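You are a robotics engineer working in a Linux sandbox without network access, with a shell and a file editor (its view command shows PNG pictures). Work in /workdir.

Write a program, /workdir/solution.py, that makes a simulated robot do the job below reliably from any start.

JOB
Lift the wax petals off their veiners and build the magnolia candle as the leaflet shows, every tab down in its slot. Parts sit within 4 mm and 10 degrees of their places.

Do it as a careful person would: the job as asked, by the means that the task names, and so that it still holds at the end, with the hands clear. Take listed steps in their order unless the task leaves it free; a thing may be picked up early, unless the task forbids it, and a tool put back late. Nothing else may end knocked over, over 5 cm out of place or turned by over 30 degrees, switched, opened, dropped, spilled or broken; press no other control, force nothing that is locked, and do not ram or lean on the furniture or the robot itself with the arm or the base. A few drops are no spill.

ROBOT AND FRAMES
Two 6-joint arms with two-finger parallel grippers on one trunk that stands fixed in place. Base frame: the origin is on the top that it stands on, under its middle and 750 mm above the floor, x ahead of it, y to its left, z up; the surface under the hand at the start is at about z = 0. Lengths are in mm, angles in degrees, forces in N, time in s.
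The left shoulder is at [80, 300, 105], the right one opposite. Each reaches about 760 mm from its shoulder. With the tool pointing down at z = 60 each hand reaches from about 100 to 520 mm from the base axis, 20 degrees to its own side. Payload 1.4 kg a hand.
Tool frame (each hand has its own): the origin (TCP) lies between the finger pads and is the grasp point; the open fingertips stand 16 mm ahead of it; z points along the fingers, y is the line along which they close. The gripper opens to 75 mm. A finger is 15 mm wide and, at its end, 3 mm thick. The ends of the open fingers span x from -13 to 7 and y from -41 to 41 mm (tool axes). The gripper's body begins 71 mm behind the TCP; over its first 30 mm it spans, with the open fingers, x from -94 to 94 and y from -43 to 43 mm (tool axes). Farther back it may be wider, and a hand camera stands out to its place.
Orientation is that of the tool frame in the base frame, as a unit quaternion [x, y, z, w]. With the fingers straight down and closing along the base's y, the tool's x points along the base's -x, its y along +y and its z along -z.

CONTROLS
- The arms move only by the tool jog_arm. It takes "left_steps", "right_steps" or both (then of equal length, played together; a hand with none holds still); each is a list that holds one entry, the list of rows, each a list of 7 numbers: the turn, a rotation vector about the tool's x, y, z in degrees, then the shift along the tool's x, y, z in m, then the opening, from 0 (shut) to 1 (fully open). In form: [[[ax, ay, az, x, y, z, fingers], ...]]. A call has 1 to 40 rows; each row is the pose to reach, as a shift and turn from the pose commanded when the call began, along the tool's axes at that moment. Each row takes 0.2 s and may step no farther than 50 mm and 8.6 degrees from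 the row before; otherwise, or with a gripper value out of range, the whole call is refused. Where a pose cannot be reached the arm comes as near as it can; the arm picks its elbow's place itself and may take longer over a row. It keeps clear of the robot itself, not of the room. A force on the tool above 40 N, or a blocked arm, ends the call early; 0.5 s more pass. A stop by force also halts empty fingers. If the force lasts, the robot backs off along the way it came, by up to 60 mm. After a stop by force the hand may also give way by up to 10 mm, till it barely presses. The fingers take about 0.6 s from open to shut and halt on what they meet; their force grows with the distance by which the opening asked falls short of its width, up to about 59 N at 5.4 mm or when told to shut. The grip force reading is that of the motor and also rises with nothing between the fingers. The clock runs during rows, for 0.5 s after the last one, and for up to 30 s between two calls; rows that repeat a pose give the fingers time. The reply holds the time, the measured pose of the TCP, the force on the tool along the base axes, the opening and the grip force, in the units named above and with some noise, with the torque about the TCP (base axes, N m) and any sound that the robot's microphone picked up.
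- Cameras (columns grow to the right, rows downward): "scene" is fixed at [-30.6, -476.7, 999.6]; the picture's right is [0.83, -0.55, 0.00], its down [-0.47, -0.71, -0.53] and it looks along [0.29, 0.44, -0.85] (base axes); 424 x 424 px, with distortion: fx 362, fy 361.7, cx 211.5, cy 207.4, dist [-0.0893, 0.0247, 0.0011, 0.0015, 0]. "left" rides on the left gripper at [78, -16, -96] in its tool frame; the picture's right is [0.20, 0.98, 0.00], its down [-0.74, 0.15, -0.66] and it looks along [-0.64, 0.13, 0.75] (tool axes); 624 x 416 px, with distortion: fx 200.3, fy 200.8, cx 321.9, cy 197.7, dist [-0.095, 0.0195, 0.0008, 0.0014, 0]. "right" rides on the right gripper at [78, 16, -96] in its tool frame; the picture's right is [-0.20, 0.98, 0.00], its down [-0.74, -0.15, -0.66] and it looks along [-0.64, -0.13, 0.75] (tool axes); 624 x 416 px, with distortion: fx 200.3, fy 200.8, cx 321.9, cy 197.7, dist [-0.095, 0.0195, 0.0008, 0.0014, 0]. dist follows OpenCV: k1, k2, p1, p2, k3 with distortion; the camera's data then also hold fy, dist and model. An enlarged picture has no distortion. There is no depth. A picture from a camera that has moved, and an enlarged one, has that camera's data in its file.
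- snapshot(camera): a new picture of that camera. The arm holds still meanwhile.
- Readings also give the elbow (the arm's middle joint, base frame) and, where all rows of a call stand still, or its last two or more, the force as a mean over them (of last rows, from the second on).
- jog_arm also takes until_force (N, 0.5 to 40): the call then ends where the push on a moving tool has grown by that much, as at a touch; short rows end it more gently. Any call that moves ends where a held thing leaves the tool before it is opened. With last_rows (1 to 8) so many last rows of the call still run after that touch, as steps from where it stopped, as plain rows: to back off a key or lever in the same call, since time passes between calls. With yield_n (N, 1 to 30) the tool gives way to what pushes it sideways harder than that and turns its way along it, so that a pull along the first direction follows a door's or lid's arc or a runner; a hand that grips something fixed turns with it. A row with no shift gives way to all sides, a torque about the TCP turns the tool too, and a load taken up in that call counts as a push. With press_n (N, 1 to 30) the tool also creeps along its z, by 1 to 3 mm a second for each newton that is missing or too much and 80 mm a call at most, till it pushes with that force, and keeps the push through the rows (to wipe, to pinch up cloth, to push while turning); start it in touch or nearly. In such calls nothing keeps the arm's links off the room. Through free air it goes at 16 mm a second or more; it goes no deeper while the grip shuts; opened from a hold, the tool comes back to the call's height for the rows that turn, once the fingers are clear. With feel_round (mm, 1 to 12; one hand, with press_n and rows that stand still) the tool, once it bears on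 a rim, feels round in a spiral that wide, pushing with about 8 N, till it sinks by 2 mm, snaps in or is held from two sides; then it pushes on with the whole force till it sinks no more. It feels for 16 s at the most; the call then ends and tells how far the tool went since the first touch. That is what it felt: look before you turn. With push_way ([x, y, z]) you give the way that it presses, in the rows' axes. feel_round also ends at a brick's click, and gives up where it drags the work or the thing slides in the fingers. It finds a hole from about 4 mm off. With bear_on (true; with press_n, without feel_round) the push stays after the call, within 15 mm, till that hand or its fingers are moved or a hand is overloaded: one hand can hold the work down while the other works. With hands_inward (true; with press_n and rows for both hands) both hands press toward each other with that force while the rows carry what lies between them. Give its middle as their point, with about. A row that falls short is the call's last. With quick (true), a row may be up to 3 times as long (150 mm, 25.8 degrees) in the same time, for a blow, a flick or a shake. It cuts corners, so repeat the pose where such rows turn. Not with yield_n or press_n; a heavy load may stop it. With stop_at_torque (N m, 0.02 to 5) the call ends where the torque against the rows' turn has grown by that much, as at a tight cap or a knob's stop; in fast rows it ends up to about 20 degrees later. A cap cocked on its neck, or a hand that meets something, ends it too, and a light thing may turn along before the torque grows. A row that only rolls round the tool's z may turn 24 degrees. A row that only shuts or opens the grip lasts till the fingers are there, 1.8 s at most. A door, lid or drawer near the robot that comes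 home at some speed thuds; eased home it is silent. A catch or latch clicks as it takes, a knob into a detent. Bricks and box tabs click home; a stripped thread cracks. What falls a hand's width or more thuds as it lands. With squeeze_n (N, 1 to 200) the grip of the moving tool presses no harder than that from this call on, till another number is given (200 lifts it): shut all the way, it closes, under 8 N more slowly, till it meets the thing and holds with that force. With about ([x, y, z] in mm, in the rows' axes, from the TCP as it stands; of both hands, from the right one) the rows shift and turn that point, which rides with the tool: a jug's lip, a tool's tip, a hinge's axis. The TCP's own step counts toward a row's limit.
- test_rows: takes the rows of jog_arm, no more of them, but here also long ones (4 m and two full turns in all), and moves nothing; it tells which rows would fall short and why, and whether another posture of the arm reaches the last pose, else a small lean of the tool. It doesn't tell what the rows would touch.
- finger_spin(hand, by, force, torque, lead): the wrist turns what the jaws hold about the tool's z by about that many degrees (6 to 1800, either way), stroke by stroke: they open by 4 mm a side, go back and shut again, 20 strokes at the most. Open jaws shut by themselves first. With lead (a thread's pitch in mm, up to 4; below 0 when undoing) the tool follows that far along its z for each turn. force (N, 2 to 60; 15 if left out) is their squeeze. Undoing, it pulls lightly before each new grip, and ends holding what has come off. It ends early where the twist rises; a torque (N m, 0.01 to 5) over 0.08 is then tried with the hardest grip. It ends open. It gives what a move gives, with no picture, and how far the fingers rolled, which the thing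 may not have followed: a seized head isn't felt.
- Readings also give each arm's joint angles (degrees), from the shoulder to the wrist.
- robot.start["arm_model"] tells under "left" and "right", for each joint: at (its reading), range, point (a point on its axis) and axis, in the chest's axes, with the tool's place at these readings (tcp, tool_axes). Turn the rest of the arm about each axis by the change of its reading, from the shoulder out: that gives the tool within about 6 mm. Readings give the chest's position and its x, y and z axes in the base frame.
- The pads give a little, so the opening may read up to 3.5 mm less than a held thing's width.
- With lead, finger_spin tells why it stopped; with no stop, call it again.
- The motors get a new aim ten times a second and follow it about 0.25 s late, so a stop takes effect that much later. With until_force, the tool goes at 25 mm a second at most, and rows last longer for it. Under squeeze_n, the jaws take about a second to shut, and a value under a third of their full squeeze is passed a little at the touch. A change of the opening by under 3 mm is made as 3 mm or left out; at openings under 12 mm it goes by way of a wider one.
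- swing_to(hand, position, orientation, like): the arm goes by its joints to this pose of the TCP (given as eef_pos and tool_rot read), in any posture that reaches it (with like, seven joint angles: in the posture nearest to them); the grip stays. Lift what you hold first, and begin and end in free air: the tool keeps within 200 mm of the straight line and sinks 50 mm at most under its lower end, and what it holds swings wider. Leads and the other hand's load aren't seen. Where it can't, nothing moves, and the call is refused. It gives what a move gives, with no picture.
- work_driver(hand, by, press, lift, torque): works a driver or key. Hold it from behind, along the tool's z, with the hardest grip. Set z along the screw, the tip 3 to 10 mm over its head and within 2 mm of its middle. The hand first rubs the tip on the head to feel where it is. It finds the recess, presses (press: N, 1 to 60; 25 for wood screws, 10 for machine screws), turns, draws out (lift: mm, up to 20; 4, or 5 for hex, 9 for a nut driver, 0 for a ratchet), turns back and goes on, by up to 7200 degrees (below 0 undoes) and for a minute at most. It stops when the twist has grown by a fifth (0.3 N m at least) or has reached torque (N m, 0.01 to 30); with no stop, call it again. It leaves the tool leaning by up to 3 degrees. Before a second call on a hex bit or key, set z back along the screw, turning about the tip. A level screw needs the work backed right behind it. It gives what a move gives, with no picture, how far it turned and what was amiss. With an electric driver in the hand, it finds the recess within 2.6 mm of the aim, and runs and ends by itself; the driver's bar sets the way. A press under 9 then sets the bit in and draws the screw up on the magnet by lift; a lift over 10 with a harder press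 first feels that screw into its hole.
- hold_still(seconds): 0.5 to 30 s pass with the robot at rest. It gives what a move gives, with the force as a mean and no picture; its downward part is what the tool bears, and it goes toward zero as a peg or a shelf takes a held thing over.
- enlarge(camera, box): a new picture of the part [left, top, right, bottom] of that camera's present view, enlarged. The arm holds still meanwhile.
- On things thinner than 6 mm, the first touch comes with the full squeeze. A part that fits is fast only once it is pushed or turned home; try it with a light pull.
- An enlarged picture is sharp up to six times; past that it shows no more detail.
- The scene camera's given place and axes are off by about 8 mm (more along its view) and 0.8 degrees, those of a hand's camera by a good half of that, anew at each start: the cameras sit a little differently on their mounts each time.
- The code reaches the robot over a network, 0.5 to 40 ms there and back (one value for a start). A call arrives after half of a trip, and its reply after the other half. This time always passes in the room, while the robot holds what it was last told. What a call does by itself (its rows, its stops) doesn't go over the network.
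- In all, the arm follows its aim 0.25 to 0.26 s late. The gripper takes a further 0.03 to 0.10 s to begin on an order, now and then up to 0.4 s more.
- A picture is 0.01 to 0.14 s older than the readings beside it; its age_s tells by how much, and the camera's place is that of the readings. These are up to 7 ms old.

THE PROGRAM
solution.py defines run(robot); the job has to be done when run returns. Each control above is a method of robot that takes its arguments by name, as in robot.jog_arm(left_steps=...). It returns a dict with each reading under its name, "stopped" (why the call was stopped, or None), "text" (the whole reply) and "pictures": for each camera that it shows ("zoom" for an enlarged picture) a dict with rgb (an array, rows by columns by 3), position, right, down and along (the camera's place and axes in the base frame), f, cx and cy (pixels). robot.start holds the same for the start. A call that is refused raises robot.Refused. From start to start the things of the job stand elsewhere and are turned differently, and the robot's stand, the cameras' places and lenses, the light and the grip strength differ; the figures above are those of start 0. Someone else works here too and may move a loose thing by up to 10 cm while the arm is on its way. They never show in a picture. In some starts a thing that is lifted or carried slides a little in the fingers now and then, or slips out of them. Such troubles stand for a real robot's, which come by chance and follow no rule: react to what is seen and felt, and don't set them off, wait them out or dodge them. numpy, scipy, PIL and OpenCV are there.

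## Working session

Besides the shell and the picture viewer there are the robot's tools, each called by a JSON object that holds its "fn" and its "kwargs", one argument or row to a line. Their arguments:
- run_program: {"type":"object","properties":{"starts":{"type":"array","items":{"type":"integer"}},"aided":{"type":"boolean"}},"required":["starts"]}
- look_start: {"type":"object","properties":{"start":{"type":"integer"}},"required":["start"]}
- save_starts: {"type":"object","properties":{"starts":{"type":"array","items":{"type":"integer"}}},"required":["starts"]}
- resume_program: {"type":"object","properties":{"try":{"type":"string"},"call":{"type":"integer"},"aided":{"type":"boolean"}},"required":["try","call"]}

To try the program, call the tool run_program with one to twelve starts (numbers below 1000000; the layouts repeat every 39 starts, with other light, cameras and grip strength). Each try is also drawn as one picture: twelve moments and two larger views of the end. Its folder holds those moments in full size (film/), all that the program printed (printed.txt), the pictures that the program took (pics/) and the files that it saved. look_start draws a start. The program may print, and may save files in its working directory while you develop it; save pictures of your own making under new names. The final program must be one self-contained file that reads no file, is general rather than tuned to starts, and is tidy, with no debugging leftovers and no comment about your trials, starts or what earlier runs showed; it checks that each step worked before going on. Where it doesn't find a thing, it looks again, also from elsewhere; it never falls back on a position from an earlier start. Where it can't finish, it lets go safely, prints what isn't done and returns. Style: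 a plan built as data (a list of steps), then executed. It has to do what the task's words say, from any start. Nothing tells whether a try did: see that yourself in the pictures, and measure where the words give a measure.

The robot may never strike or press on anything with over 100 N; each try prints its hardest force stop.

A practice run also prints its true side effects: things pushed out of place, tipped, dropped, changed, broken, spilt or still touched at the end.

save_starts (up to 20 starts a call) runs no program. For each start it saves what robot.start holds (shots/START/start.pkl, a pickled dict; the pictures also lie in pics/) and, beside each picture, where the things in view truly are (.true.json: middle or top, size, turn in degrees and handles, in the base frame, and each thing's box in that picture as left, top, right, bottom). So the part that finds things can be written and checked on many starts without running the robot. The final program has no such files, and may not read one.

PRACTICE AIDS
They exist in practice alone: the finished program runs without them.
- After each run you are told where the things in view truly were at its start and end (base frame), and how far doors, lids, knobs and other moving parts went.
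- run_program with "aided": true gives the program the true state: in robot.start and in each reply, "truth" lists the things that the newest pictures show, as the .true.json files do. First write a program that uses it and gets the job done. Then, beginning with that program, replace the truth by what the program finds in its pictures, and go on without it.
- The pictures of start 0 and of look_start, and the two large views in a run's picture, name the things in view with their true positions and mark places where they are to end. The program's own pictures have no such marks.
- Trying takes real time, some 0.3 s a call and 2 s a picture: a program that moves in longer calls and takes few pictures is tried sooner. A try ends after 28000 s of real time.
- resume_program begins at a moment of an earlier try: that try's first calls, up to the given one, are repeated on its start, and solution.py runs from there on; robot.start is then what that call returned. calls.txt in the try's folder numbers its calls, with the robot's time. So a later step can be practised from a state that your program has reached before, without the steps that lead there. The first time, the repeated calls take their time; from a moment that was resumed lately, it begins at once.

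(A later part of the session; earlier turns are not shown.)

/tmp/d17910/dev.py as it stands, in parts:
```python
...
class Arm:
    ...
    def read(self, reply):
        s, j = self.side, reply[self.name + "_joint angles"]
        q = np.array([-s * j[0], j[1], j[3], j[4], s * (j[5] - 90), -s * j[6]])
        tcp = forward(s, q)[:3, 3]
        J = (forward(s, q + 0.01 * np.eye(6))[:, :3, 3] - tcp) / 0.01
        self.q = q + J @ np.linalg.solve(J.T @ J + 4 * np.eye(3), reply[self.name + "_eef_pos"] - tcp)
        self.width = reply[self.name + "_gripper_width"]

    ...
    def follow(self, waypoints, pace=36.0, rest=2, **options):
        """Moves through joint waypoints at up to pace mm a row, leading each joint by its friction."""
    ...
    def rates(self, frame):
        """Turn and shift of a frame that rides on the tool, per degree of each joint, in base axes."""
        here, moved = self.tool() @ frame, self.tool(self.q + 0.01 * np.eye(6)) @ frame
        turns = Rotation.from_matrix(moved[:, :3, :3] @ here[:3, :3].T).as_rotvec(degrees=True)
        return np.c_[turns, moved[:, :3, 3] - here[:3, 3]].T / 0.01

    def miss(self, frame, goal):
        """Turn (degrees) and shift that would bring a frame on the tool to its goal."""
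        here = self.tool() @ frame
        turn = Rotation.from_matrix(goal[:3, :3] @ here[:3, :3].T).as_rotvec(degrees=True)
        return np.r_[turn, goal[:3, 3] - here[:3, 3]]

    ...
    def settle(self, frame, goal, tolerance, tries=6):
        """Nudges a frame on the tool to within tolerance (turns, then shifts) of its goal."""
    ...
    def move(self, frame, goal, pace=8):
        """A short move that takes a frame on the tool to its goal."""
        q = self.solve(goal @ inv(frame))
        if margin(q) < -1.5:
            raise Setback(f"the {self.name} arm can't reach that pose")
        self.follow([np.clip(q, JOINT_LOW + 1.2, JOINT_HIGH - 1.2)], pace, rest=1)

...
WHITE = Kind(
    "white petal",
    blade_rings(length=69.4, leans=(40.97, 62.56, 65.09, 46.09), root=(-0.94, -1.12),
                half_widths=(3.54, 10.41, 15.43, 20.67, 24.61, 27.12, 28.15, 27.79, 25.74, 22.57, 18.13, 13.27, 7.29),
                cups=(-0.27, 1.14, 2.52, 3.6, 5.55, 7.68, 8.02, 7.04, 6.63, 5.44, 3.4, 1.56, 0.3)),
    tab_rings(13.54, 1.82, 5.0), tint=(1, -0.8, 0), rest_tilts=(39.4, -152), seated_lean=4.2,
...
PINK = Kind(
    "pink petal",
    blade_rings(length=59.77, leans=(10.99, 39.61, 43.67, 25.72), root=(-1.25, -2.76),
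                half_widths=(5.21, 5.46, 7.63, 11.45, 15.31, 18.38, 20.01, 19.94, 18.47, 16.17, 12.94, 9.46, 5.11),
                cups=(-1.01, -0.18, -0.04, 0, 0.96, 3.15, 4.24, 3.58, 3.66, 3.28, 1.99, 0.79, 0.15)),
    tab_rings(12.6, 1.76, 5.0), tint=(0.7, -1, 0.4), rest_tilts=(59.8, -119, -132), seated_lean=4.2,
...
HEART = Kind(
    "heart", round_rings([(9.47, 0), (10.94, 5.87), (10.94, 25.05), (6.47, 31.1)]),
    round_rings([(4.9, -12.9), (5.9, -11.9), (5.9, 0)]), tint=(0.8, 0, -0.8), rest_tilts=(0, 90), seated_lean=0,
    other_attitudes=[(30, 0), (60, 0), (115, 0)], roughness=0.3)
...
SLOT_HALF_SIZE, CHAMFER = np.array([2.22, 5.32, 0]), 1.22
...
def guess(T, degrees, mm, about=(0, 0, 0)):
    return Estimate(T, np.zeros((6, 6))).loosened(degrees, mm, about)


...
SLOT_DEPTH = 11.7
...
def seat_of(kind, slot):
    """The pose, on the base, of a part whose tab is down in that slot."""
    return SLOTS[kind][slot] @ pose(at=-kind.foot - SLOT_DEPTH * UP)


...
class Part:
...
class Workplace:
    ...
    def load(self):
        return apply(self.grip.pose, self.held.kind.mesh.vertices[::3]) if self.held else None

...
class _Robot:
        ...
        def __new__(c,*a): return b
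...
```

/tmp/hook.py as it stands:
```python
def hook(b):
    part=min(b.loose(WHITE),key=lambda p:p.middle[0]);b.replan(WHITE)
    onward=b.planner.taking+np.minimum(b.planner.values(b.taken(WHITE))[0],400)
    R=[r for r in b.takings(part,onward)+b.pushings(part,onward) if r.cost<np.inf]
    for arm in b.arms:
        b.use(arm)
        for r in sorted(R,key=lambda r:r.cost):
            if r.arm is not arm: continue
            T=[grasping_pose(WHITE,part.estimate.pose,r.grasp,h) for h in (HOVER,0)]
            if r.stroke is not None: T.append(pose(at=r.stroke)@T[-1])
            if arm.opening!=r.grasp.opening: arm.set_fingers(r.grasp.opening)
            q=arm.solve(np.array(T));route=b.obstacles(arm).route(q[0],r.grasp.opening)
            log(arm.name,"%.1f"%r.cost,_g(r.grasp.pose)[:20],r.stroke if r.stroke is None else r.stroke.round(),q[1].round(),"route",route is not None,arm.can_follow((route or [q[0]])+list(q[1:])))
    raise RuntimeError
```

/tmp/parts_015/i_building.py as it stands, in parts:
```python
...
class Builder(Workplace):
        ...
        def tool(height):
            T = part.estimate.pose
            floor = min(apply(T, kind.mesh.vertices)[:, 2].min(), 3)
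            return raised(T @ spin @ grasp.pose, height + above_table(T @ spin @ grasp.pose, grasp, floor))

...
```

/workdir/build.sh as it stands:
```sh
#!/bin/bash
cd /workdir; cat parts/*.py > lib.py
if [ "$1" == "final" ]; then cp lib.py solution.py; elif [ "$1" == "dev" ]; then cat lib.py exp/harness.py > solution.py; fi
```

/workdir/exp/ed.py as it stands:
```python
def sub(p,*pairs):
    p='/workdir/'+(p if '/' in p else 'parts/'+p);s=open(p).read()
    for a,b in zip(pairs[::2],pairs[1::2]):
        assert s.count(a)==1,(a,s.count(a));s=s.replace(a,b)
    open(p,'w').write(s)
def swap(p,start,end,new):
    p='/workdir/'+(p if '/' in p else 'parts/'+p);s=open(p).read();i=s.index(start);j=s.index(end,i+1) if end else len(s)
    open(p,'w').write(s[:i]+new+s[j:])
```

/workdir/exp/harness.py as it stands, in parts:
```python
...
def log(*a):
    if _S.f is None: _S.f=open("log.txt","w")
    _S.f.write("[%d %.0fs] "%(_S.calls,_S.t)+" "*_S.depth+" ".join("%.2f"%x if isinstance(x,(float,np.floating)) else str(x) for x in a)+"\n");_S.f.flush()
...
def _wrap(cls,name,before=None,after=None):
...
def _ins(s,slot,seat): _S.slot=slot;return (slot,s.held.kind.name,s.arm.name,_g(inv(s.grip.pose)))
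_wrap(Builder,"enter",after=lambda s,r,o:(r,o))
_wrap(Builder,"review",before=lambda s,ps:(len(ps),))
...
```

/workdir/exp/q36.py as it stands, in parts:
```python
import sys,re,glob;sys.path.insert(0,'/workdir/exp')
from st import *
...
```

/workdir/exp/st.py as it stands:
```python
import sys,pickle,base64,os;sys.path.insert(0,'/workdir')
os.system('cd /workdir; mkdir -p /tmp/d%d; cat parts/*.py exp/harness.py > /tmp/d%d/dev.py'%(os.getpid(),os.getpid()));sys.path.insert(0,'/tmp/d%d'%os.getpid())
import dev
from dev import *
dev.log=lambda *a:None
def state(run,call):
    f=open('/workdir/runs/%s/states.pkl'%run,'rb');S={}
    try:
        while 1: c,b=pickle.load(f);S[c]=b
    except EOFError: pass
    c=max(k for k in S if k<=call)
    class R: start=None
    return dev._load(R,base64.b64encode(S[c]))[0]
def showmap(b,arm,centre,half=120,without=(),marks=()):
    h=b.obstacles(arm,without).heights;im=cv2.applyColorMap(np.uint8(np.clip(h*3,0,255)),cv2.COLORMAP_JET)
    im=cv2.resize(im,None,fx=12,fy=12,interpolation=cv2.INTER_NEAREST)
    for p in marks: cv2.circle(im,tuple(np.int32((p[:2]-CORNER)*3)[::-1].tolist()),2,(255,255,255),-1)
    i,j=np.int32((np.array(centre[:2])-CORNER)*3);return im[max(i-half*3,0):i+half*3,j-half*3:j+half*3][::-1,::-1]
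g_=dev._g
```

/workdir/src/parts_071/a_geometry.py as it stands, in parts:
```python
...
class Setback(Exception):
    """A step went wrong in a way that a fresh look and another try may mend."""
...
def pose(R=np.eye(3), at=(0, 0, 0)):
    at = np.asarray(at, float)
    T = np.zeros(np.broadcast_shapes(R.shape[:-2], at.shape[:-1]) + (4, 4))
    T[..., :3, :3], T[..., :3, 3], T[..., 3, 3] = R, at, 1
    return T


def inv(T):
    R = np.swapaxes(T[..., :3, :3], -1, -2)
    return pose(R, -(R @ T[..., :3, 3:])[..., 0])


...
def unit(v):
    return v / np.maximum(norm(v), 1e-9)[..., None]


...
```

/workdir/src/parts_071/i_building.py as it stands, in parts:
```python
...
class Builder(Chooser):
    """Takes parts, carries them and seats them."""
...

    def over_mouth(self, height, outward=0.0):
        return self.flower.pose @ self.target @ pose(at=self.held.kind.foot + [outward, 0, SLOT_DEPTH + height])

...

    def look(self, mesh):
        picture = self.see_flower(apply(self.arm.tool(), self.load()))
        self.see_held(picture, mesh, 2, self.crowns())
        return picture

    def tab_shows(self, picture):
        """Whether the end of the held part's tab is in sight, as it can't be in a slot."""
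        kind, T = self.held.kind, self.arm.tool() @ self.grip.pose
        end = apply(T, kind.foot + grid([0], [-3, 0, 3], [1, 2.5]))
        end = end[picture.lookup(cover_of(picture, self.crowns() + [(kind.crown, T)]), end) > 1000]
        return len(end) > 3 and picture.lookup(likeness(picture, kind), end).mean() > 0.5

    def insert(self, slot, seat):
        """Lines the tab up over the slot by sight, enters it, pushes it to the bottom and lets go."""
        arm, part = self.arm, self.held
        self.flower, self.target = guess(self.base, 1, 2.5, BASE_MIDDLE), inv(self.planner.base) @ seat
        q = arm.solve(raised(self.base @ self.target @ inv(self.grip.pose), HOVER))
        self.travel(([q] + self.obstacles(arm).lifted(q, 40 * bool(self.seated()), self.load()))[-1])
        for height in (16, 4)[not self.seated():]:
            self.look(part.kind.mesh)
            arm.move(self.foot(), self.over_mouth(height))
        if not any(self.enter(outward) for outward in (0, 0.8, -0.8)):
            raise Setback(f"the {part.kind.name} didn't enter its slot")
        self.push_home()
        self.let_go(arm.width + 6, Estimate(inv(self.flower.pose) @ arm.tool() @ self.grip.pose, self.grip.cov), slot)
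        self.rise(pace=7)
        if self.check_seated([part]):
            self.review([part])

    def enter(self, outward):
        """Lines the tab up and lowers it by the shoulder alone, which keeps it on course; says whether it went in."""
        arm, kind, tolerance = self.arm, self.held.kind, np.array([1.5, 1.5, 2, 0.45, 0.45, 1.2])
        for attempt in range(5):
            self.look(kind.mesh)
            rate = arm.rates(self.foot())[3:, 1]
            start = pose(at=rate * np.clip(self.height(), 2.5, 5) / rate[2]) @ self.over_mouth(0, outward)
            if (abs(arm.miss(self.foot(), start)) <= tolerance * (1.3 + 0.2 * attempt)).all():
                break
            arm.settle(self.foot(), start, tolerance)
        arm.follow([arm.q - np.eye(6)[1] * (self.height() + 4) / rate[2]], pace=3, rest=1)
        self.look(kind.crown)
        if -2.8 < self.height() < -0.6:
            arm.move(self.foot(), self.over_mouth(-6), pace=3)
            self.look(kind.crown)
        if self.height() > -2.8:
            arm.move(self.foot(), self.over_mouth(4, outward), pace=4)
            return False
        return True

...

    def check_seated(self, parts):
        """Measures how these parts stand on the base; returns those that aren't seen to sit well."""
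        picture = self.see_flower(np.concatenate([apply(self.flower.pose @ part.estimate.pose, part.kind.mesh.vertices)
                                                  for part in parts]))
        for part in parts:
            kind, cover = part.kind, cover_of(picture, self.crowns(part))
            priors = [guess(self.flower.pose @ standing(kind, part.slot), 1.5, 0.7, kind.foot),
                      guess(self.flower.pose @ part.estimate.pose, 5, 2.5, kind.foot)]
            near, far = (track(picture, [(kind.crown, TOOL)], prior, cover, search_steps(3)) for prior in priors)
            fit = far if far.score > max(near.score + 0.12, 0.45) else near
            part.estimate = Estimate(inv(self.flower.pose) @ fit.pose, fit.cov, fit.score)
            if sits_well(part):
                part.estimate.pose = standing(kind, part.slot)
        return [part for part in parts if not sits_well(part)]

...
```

```bash
cd /workdir && python3 - <<'E'
import sys;sys.path.insert(0,'/workdir/exp')
from ed import *
swap('i_building.py','    def over_mouth(self','    def look(self, mesh):','''    def over_mouth(self, height, aside=(0, 0)):
        return self.flower.pose @ self.target @ pose(at=self.held.kind.foot + np.r_[aside, SLOT_DEPTH + height])

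    def from_mouth(self, frame):
        """Where a frame on the tool is, counted from the middle of the slot's mouth."""
        return (inv(self.over_mouth(0)) @ self.arm.tool() @ frame)[:3, 3]

    def height(self):
        return self.from_mouth(self.foot())[2]

''')
sub('i_building.py','''        if not any(self.enter(outward) for outward in (0, 0.8, -0.8)):
            raise Setback(f"the {part.kind.name} didn't enter its slot")
        self.push_home()
''','''        self.enter()
        self.push_home()
''')
swap('i_building.py','    def enter(self, outward):','    def check_seated','''    def enter(self):
        """Tries the tab in the slot, each time allowing for the error that a stop on the rim has shown."""
        aside = np.zeros(2)
        for outward in (0.6, -0.6, 0, 0):
            self.lower(aside)
            foot = self.from_mouth(self.foot())
            if foot[2] < -2.8:
                return
            sight = unit(foot - self.from_mouth(self.arm.mount))    # a single camera errs most along its line of sight
            aside = np.clip(0.8 * (foot[2] + CHAMFER / 2) * sight[:2] / min(sight[2], -0.5), -2, 2) + [outward, 0]
            self.arm.move(self.foot(), self.over_mouth(4, aside), pace=4)
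        raise Setback(f"the {self.held.kind.name} didn't enter its slot")

    def lower(self, aside):
        """Lines the tab up and lowers it by the shoulder alone, which keeps it on course."""
        arm, kind, tolerance = self.arm, self.held.kind, np.array([1.5, 1.5, 2, 0.45, 0.45, 1.2])
        for attempt in range(5):
            self.look(kind.mesh)
            rate = arm.rates(self.foot())[3:, 1]
            start = pose(at=rate * np.clip(self.height(), 2.5, 5) / rate[2]) @ self.over_mouth(0, aside)
            if (abs(arm.miss(self.foot(), start)) <= tolerance * (1.3 + 0.2 * attempt)).all():
                break
            arm.settle(self.foot(), start, tolerance)
        arm.follow([arm.q - np.eye(6)[1] * (self.height() + 4) / rate[2]], pace=3, rest=1)
        self.look(kind.crown)
        if -2.8 < self.height() < -0.6:
            arm.move(self.foot(), self.over_mouth(-6, aside), pace=3)
            self.look(kind.crown)

    def push_home(self):
        """Pushes the tab to the bottom of the slot, no more than a millimetre aside of where it went in."""
        kind, entered = self.held.kind, self.from_mouth(self.foot())[:2]
        for beyond, left in ((1, 1), (1.5, 1.2), (2.5, 1.8), (3.5, 2.5)):
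            self.arm.move(self.foot(), self.over_mouth(-SLOT_DEPTH - beyond, entered - entered.clip(-1, 1)), pace=3)
            picture = self.look(kind.crown)
            if self.height() < left - SLOT_DEPTH:
                if self.tab_shows(picture):
                    raise Setback(f"the {kind.name} has gone down beside its slot")
                return
        raise Setback(f"the {kind.name} won't go down in its slot")

''')
s=open('/workdir/exp/harness.py').read()
s=s.replace('_wrap(Builder,"enter",after=lambda s,r,o:(r,o))','''_lw=Builder.lower
def _lower(s,a):
    _lw(s,a);log("enter ->",s.height()<-2.8,a)
Builder.lower=_lower''')
open('/workdir/exp/harness.py','w').write(s)
E
grep -n "over_mouth\|outward" parts/*.py; grep -n "def pose" -A8 parts/a_geometry.py; sed -n '/^def seat_of/,/^$/p;/^def standing/,/^$/p' parts/*.py; ls *.py *.sh
```

```text
parts/c_room.py:157:        """Postures that take the hand straight up from q, leaning outward about its lowest point where they must."""
parts/d_shapes.py:18:            outward = np.linalg.det(self.vertices[triangles]).sum() > 0
parts/d_shapes.py:19:            faces.append(triangles if outward else triangles[:, ::-1])
parts/d_shapes.py:90:    seated_lean: float          # how far it leans outward in its slot
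parts/h_workshop.py:206:        """Maps one arm's half of the table, working outward from the base."""
parts/i_building.py:383:    def over_mouth(self, height, aside=(0, 0)):
parts/i_building.py:388:        return (inv(self.over_mouth(0)) @ self.arm.tool() @ frame)[:3, 3]
parts/i_building.py:413:            arm.move(self.foot(), self.over_mouth(height))
parts/i_building.py:424:        for outward in (0.6, -0.6, 0, 0):
parts/i_building.py:430:            aside = np.clip(0.8 * (foot[2] + CHAMFER / 2) * sight[:2] / min(sight[2], -0.5), -2, 2) + [outward, 0]
parts/i_building.py:431:            self.arm.move(self.foot(), self.over_mouth(4, aside), pace=4)
parts/i_building.py:440:            start = pose(at=rate * np.clip(self.height(), 2.5, 5) / rate[2]) @ self.over_mouth(0, aside)
parts/i_building.py:447:            arm.move(self.foot(), self.over_mouth(-6, aside), pace=3)
parts/i_building.py:454:            self.arm.move(self.foot(), self.over_mouth(-SLOT_DEPTH - beyond, entered - entered.clip(-1, 1)), pace=3)
43:def pose(R=np.eye(3), at=(0, 0, 0)):
44-    at = np.asarray(at, float)
45-    T = np.zeros(np.broadcast_shapes(R.shape[:-2], at.shape[:-1]) + (4, 4))
46-    T[..., :3, :3], T[..., :3, 3], T[..., 3, 3] = R, at, 1
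47-    return T
48-
49-
50-def inv(T):
51-    R = np.swapaxes(T[..., :3, :3], -1, -2)
def seat_of(kind, slot):
    """The pose, on the base, of a part whose tab is down in that slot."""
    return SLOTS[kind][slot] @ pose(at=-kind.foot - SLOT_DEPTH * UP)

def standing(kind, slot):
    """The same once it is let go and leans on the slot's outer wall."""
    lean = kind.seated_lean
    return SLOTS[kind][slot] @ pose(rot("y", lean), [-0.09 * lean, 0, -SLOT_DEPTH]) @ pose(at=-kind.foot)

build.sh
ev.sh
ins.sh
lib.py
mont.py
plot.py
resume.sh
shot.py
show.py
solution.py
```

```bash
cd /workdir && ls -t exp | head -40 | tr '\n' ' '; ls exp/*mock* ; sed -n 1,200p exp/mock.py | cut -c1-170 | tail -50; cat resume.sh
```

```text
harness.py q37.py q36.py q35.py q34.py q33.py q32.py q31.py q30.py q26.py q25.py mock.py q24.py st.py q23.py q22.py q17.py q21.py q20.py q19.py q18.py unused.py hook_heart.py hook_only.py hook_side.py hook_drag.py q16.py c2.py c1.py mont.py hook_base.py q15.py q14.py q13.py q12.py q11.py q10.py guard_x.npy g4.py g3.py exp/mock.py
            d=SIDES[h];r[h+'_joint angles']=[-d*q[0],q[1],0,q[2],q[3],90+d*q[4],-d*q[5]];r[h+'_eef_pos']=forward(d,q)[:3,3];r[h+'_gripper_width']=s.w[h];r[h+'_wrist_force
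        return r
    def swing_to(s,hand,**k): s.cmd[hand]=s.q[hand];return s.reply()
    def test_rows(s,**k): return dict(text='')
    def hold_still(s,seconds): s.t+=seconds;return s.reply()
    def release(s,why):
        h,p,G=s.held;s.held=None;k,T=p
        for i in range(len(SLOTS[k])):
            S=s.base@seat_of(k,i)
            if norm(apply(T,k.foot)-apply(S,k.foot))<5: print('  mock: seated',k.name,i,np.round(apply(T,k.foot)-apply(S,k.foot),2));p[1]=s.base@standing(k,i);return
        print('  mock:',why,k.name,'from %.1f'%apply(T,k.mesh.vertices)[:,2].min());m=apply(T,k.middle)
        if norm(m[:2]-s.base[:2,3])<115: m[:2]=s.base[:2,3]+unit(m[:2]-s.base[:2,3])*115
        t=np.degrees(np.arctan2(-T[2,0],T[2,2]));yaw=np.degrees(np.arctan2(-T[0,1],T[1,1]));over=not(-35<t<125)
        if k is HEART: over=T[2,2]<.95;yaw=np.degrees(np.arctan2(T[1,2],T[0,2]))
        print('       tilt %.0f'%t);p[1]=resting(k,rot('z',yaw)@rot('y',k.rest_tilts[int(over)]),m)
    def jog_arm(s,**k):
        for h in s.q:
            if h+'_steps' in k:
                d=SIDES[h];T=forward(d,s.cmd[h]);rows=np.array(k[h+'_steps'][0]);s.t+=.2*len(rows)
                P=T@from_twist(np.c_[np.radians(rows[:,:3]),rows[:,3:6]*1000]);A=np.r_[[T],P];tw=to_twist(inv(A[:-1])@A[1:])
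                assert norm(tw[:,3:]).max()<50 and np.degrees(norm(tw[:,:3])).max()<8.6
                Q=inverse(d,P);assert margin(Q).min()>-1.5,Q[margin(Q).argmin()];noise=s.r.normal(0,.08,6)
                for q,o in zip(Q,rows[:,6]*75):
                    b=abs(s.A[h].band(q,np.ones(6))+noise);s.q[h]=np.clip(s.q[h],q-b,q+b);s.cmd[h]=q;T=s.tool(h)
                    if s.held and s.held[0]==h:
                        s.held[1][1]=T@s.held[2]
                        if o>0: s.release('released')
                        elif 's' in s.trouble and s.r.random()<.003: s.release('SLIP');s.w[h]=0;return s.reply('left the tool')
                        else: continue
                    s.w[h]=o
                    if o==0:
                        for p in s.parts:
                            v=apply(inv(T)@p[1],np.r_[p[0].skin,np.linspace(p[0].tab[1],p[0].tab[-1],12).reshape(-1,3)]);v=v[(v[:,2]<15.2)&(v[:,2]>-20)&(v[:,0]<6.7)&(v[:,
                            if len(v)>1 and abs(v[:,1].max()+v[:,1].min())<14:
                                s.w[h]=np.ptp(v[:,1])-1;c=(v[:,1].max()+v[:,1].min())/2;s.held=(h,p,pose(at=[0,-c,0])@inv(T)@p[1]);p[1]=T@s.held[2];print('  mock: took',p
                    if 'm' in s.trouble and not s.held and s.r.random()<.01:
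                        p=min(s.parts,key=lambda p:norm(p[1][:3,3]-T[:3,3]))
                        if 60<norm(p[1][:3,3]-T[:3,3])<130 and norm(p[1][:2,3]-s.base[:2,3])>60:
                            N=pose(at=rot('z',s.r.uniform(0,360))[:,0]*s.r.uniform(20,100))@p[1];m=apply(N,p[0].middle)
                            if all(norm(m-apply(o[1],o[0].middle))>70 for o in s.parts if o is not p) and all(norm(m-b[:3,3])>70 for b in s.boxes) and norm(m-s.base[:3,3]
        return s.reply()
    def snapshot(s,camera): s.calls+=1;return dict(pictures={camera:s.render(camera,s.lens[camera])})
    def enlarge(s,camera,box):
        l=s.lens[camera];assert 0<=box[0]<box[2]<=624 and 0<=box[1]<box[3]<=416,box
        P=Picture(s.A[camera],l);c=cv2.undistortPoints(((np.reshape(box,(2,1,2))-P.centre)/P.focal),np.eye(3),P.distortion)[:,0];f=624/(c[1,0]-c[0,0]);m=c.mean(0)
        s.calls+=1;return dict(pictures={'zoom':s.render(camera,dict(f=f,cx=312-f*m[0],cy=208-f*m[1]))})
if __name__=='__main__':
    SRC=open('/workdir/solution.py').read()
    for n in map(int,sys.argv[2:]):
        os.system('rm -rf /tmp/mock/%d; mkdir -p /tmp/mock/%d'%(n,n));os.chdir('/tmp/mock/%d'%n);G={'__name__':'lib'};exec(compile(SRC,'/workdir/solution.py','exec'),G);m
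#!/bin/bash
# resume.sh RUN:call[:calls to run] ... [hook.py]: dev build that goes on from the states saved at these calls
cd /workdir; ./build.sh dev
python3 - "$@" <<'P'
import sys,pickle,base64
R=[];hook=''
for a in sys.argv[1:]:
    if a.endswith('.py'): hook=open(a).read();continue
    run,call,*n=a.split(':');f=open('/workdir/runs/%s/states.pkl'%run,'rb');S={}
    try:
        while 1: c,b=pickle.load(f);S[c]=b
    except EOFError: pass
    c=max(k for k in S if k<=int(call));print(run,list(S),'resume at call',c);R.append((base64.b64encode(S[c]).decode(),c+int(n[0]) if n else 1200))
open('/workdir/solution.py','a').write('\nRESUME=%r\n'%R+hook)
P
```

```bash
cd /workdir && cat > exp/q38.py <<'E'
import sys;sys.path.insert(0,'/workdir/exp')
from st import *
import builtins;P=builtins.print
np.set_printoptions(precision=1,suppress=True)
K={'white':WHITE,'pink':PINK,'heart':HEART}
for d in pickle.load(open('/tmp/ins.pkl','rb')):
    if len(d['ent'])<2 or d['kind']=='heart': continue
    kind=K[d['kind']];row=[]
    for ok,i in d['ent']:
        e=d['seq'][i];b=Builder.__new__(Builder)
        class A:
            mount=inv(e['tool'])@e['cam']
            def tool(s): return e['tool']
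            def move(s,*a,**k): pass
        b.arm=A();b.flower=guess(e['F'],1,1);b.target=seat_of(kind,d['slot']);b.held=Part(kind,None);b.grip=guess(inv(e['tool'])@e['T'],1,1)
        got=[];b.lower=lambda a:got.append(a)
        try:b.enter()
        except Setback: pass
        row.append('%s at %s'%(ok,b.from_mouth(b.foot()))+(' next %s'%got[3] if len(got)>3 else ''))
    P(d['run'],d['kind'],d['ab'],d['phi'],' | '.join(row))
E
python3 exp/q38.py; ./build.sh dev; tail -2 exp/mock.py | cut -c1-400
```

```text
065_start57 white A 40 F at [-17.6   0.6  39.6] next [-2. -2.] | T at [-18.2   0.8  34.9] next [-2. -2.]
065_start57 white A 33 F at [-0.5 -0.8 -0.4] next [-0.2  0. ] | T at [-1.5  0.2 -6.6]
065_start58 pink A 41 F at [ 0.9 -1.   1.1] next [-2.   0.3] | F at [1.9 0.2 0.7] next [-1.7  0.2] | T at [-1.4  0.1 -4.6]
065_start61 pink A 28 F at [-1.1  0.5 -0.6] next [-0.  0.] | T at [-0.5  0.5 -7.4]
066_start103 pink A 28 F at [ 0.1  0.8 -0.5] next [-0.1 -0. ] | T at [-0.3 -0.4 -6.4]
066_start67 white A 41 F at [-18.4   0.7  39.6] next [-2. -2.] | F at [-17.    1.5  39.3] next [-2. -2.] | T at [-19.5   0.2  32. ] next [-2. -2.]
066_start79 white A 32 F at [-16.9  -0.4  35.7] next [-2. -2.] | T at [-17.7   0.7  30. ] next [-2. -2.]
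066_start82 pink B 40 F at [-0.2 -0.4  0.5] next [ 0.1 -0.1] | T at [-0.4  0.3 -4.1]
066_start82 pink A 40 F at [-0.5  0.8 -0.5] next [-0.1  0. ] | T at [ 1.   0.1 -6.9]
066_start83 white A 25 F at [-17.    0.8  31.9] next [-2.  2.] | T at [-18.9   0.1  30.8] next [-2.  2.]
068_start37 pink A 40 F at [ 2.2 -0.3  0.4] next [-1.2  0.1] | T at [-0.4  0.7 -4.7]
068_start37 pink A 39 F at [ 1.9 -0.2 -2.4] next [ 1.7 -0.1] | F at [ 1.3 -0.3 -2.6] next [ 2.  -0.2] | T at [ 1.2  0.  -3.5]
069_start107 pink A 34 F at [-0.1  0.8  0.1] next [-0.6  0.1] | T at [ 0.6  0.  -5.6]
069_start111 pink A 29 F at [ 1.5 -0.4 -0.1] next [-0.4  0.1] | T at [-0.1  0.  -6.2]
069_start112 pink A 28 F at [-0.3  0.3  0. ] next [-0.4 -0.1] | T at [-0.1 -0.7 -6.3]
069_start114 pink B -25 F at [38.3 -1.7  0.4] next [ 0.6 -0.1] | T at [ 0.6  0.3 -5.7]
069_start115 pink A 28 F at [ 0.1  0.6 -1.7] next [ 0.8 -0.1] | T at [ 0.7 -0.9 -2.9]
070_start117 pink B -38 F at [ 0.4  0.3 -0.6] next [0.1 0. ] | T at [-1.6 -0.7 -4.1]
070_start121 pink A 28 F at [ 0.4 -0.2 -2.1] next [1.  0.2] | T at [ 1.2 -0.9 -3.2]
070_start123 pink A 40 F at [ 0.6 -0.6 -0.5] next [-0.1  0. ] | T at [-0.4 -0.3 -3.5]
072_start145 pink A 35 F at [ 0.6  0.2 -1.7] next [ 1.1 -0.2] | F at [ 0.4 -0.2 -1. ] next [ 0.5 -0.1] | F at [-1.6  0.4  0.2] next [-1.1  0.2]
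072_start146 pink A 28 F at [ 0.7 -0.  -2.5] next [1.4 0.2] | T at [ 3.8 -0.1 -4.2]
072_start146 pink A 28 F at [ 0.3  0.6 -2.4] next [1.3 0.3] | F at [ 0.9 -0.4 -2.6] next [1.5 0.3] | T at [ 3.6 -0.5 -4.9]
072_start148 white B 16 F at [ 0.1  0.1 -2.4] next [-0.7 -0.1] | T at [ 0.2  0.2 -7.5]
    for n in map(int,sys.argv[2:]):
        os.system('rm -rf /tmp/mock/%d; mkdir -p /tmp/mock/%d'%(n,n));os.chdir('/tmp/mock/%d'%n);G={'__name__':'lib'};exec(compile(SRC,'/workdir/solution.py','exec'),G);m=Mock(n,sys.argv[1]);t0=time.process_time();G['run'](m);print(n,'sim %.0f calls %d pics %d cpu %.0f'%(m.t,m.calls,m.pics,time.process_time()-t0-m.cpu),m.base[:2,3])
```

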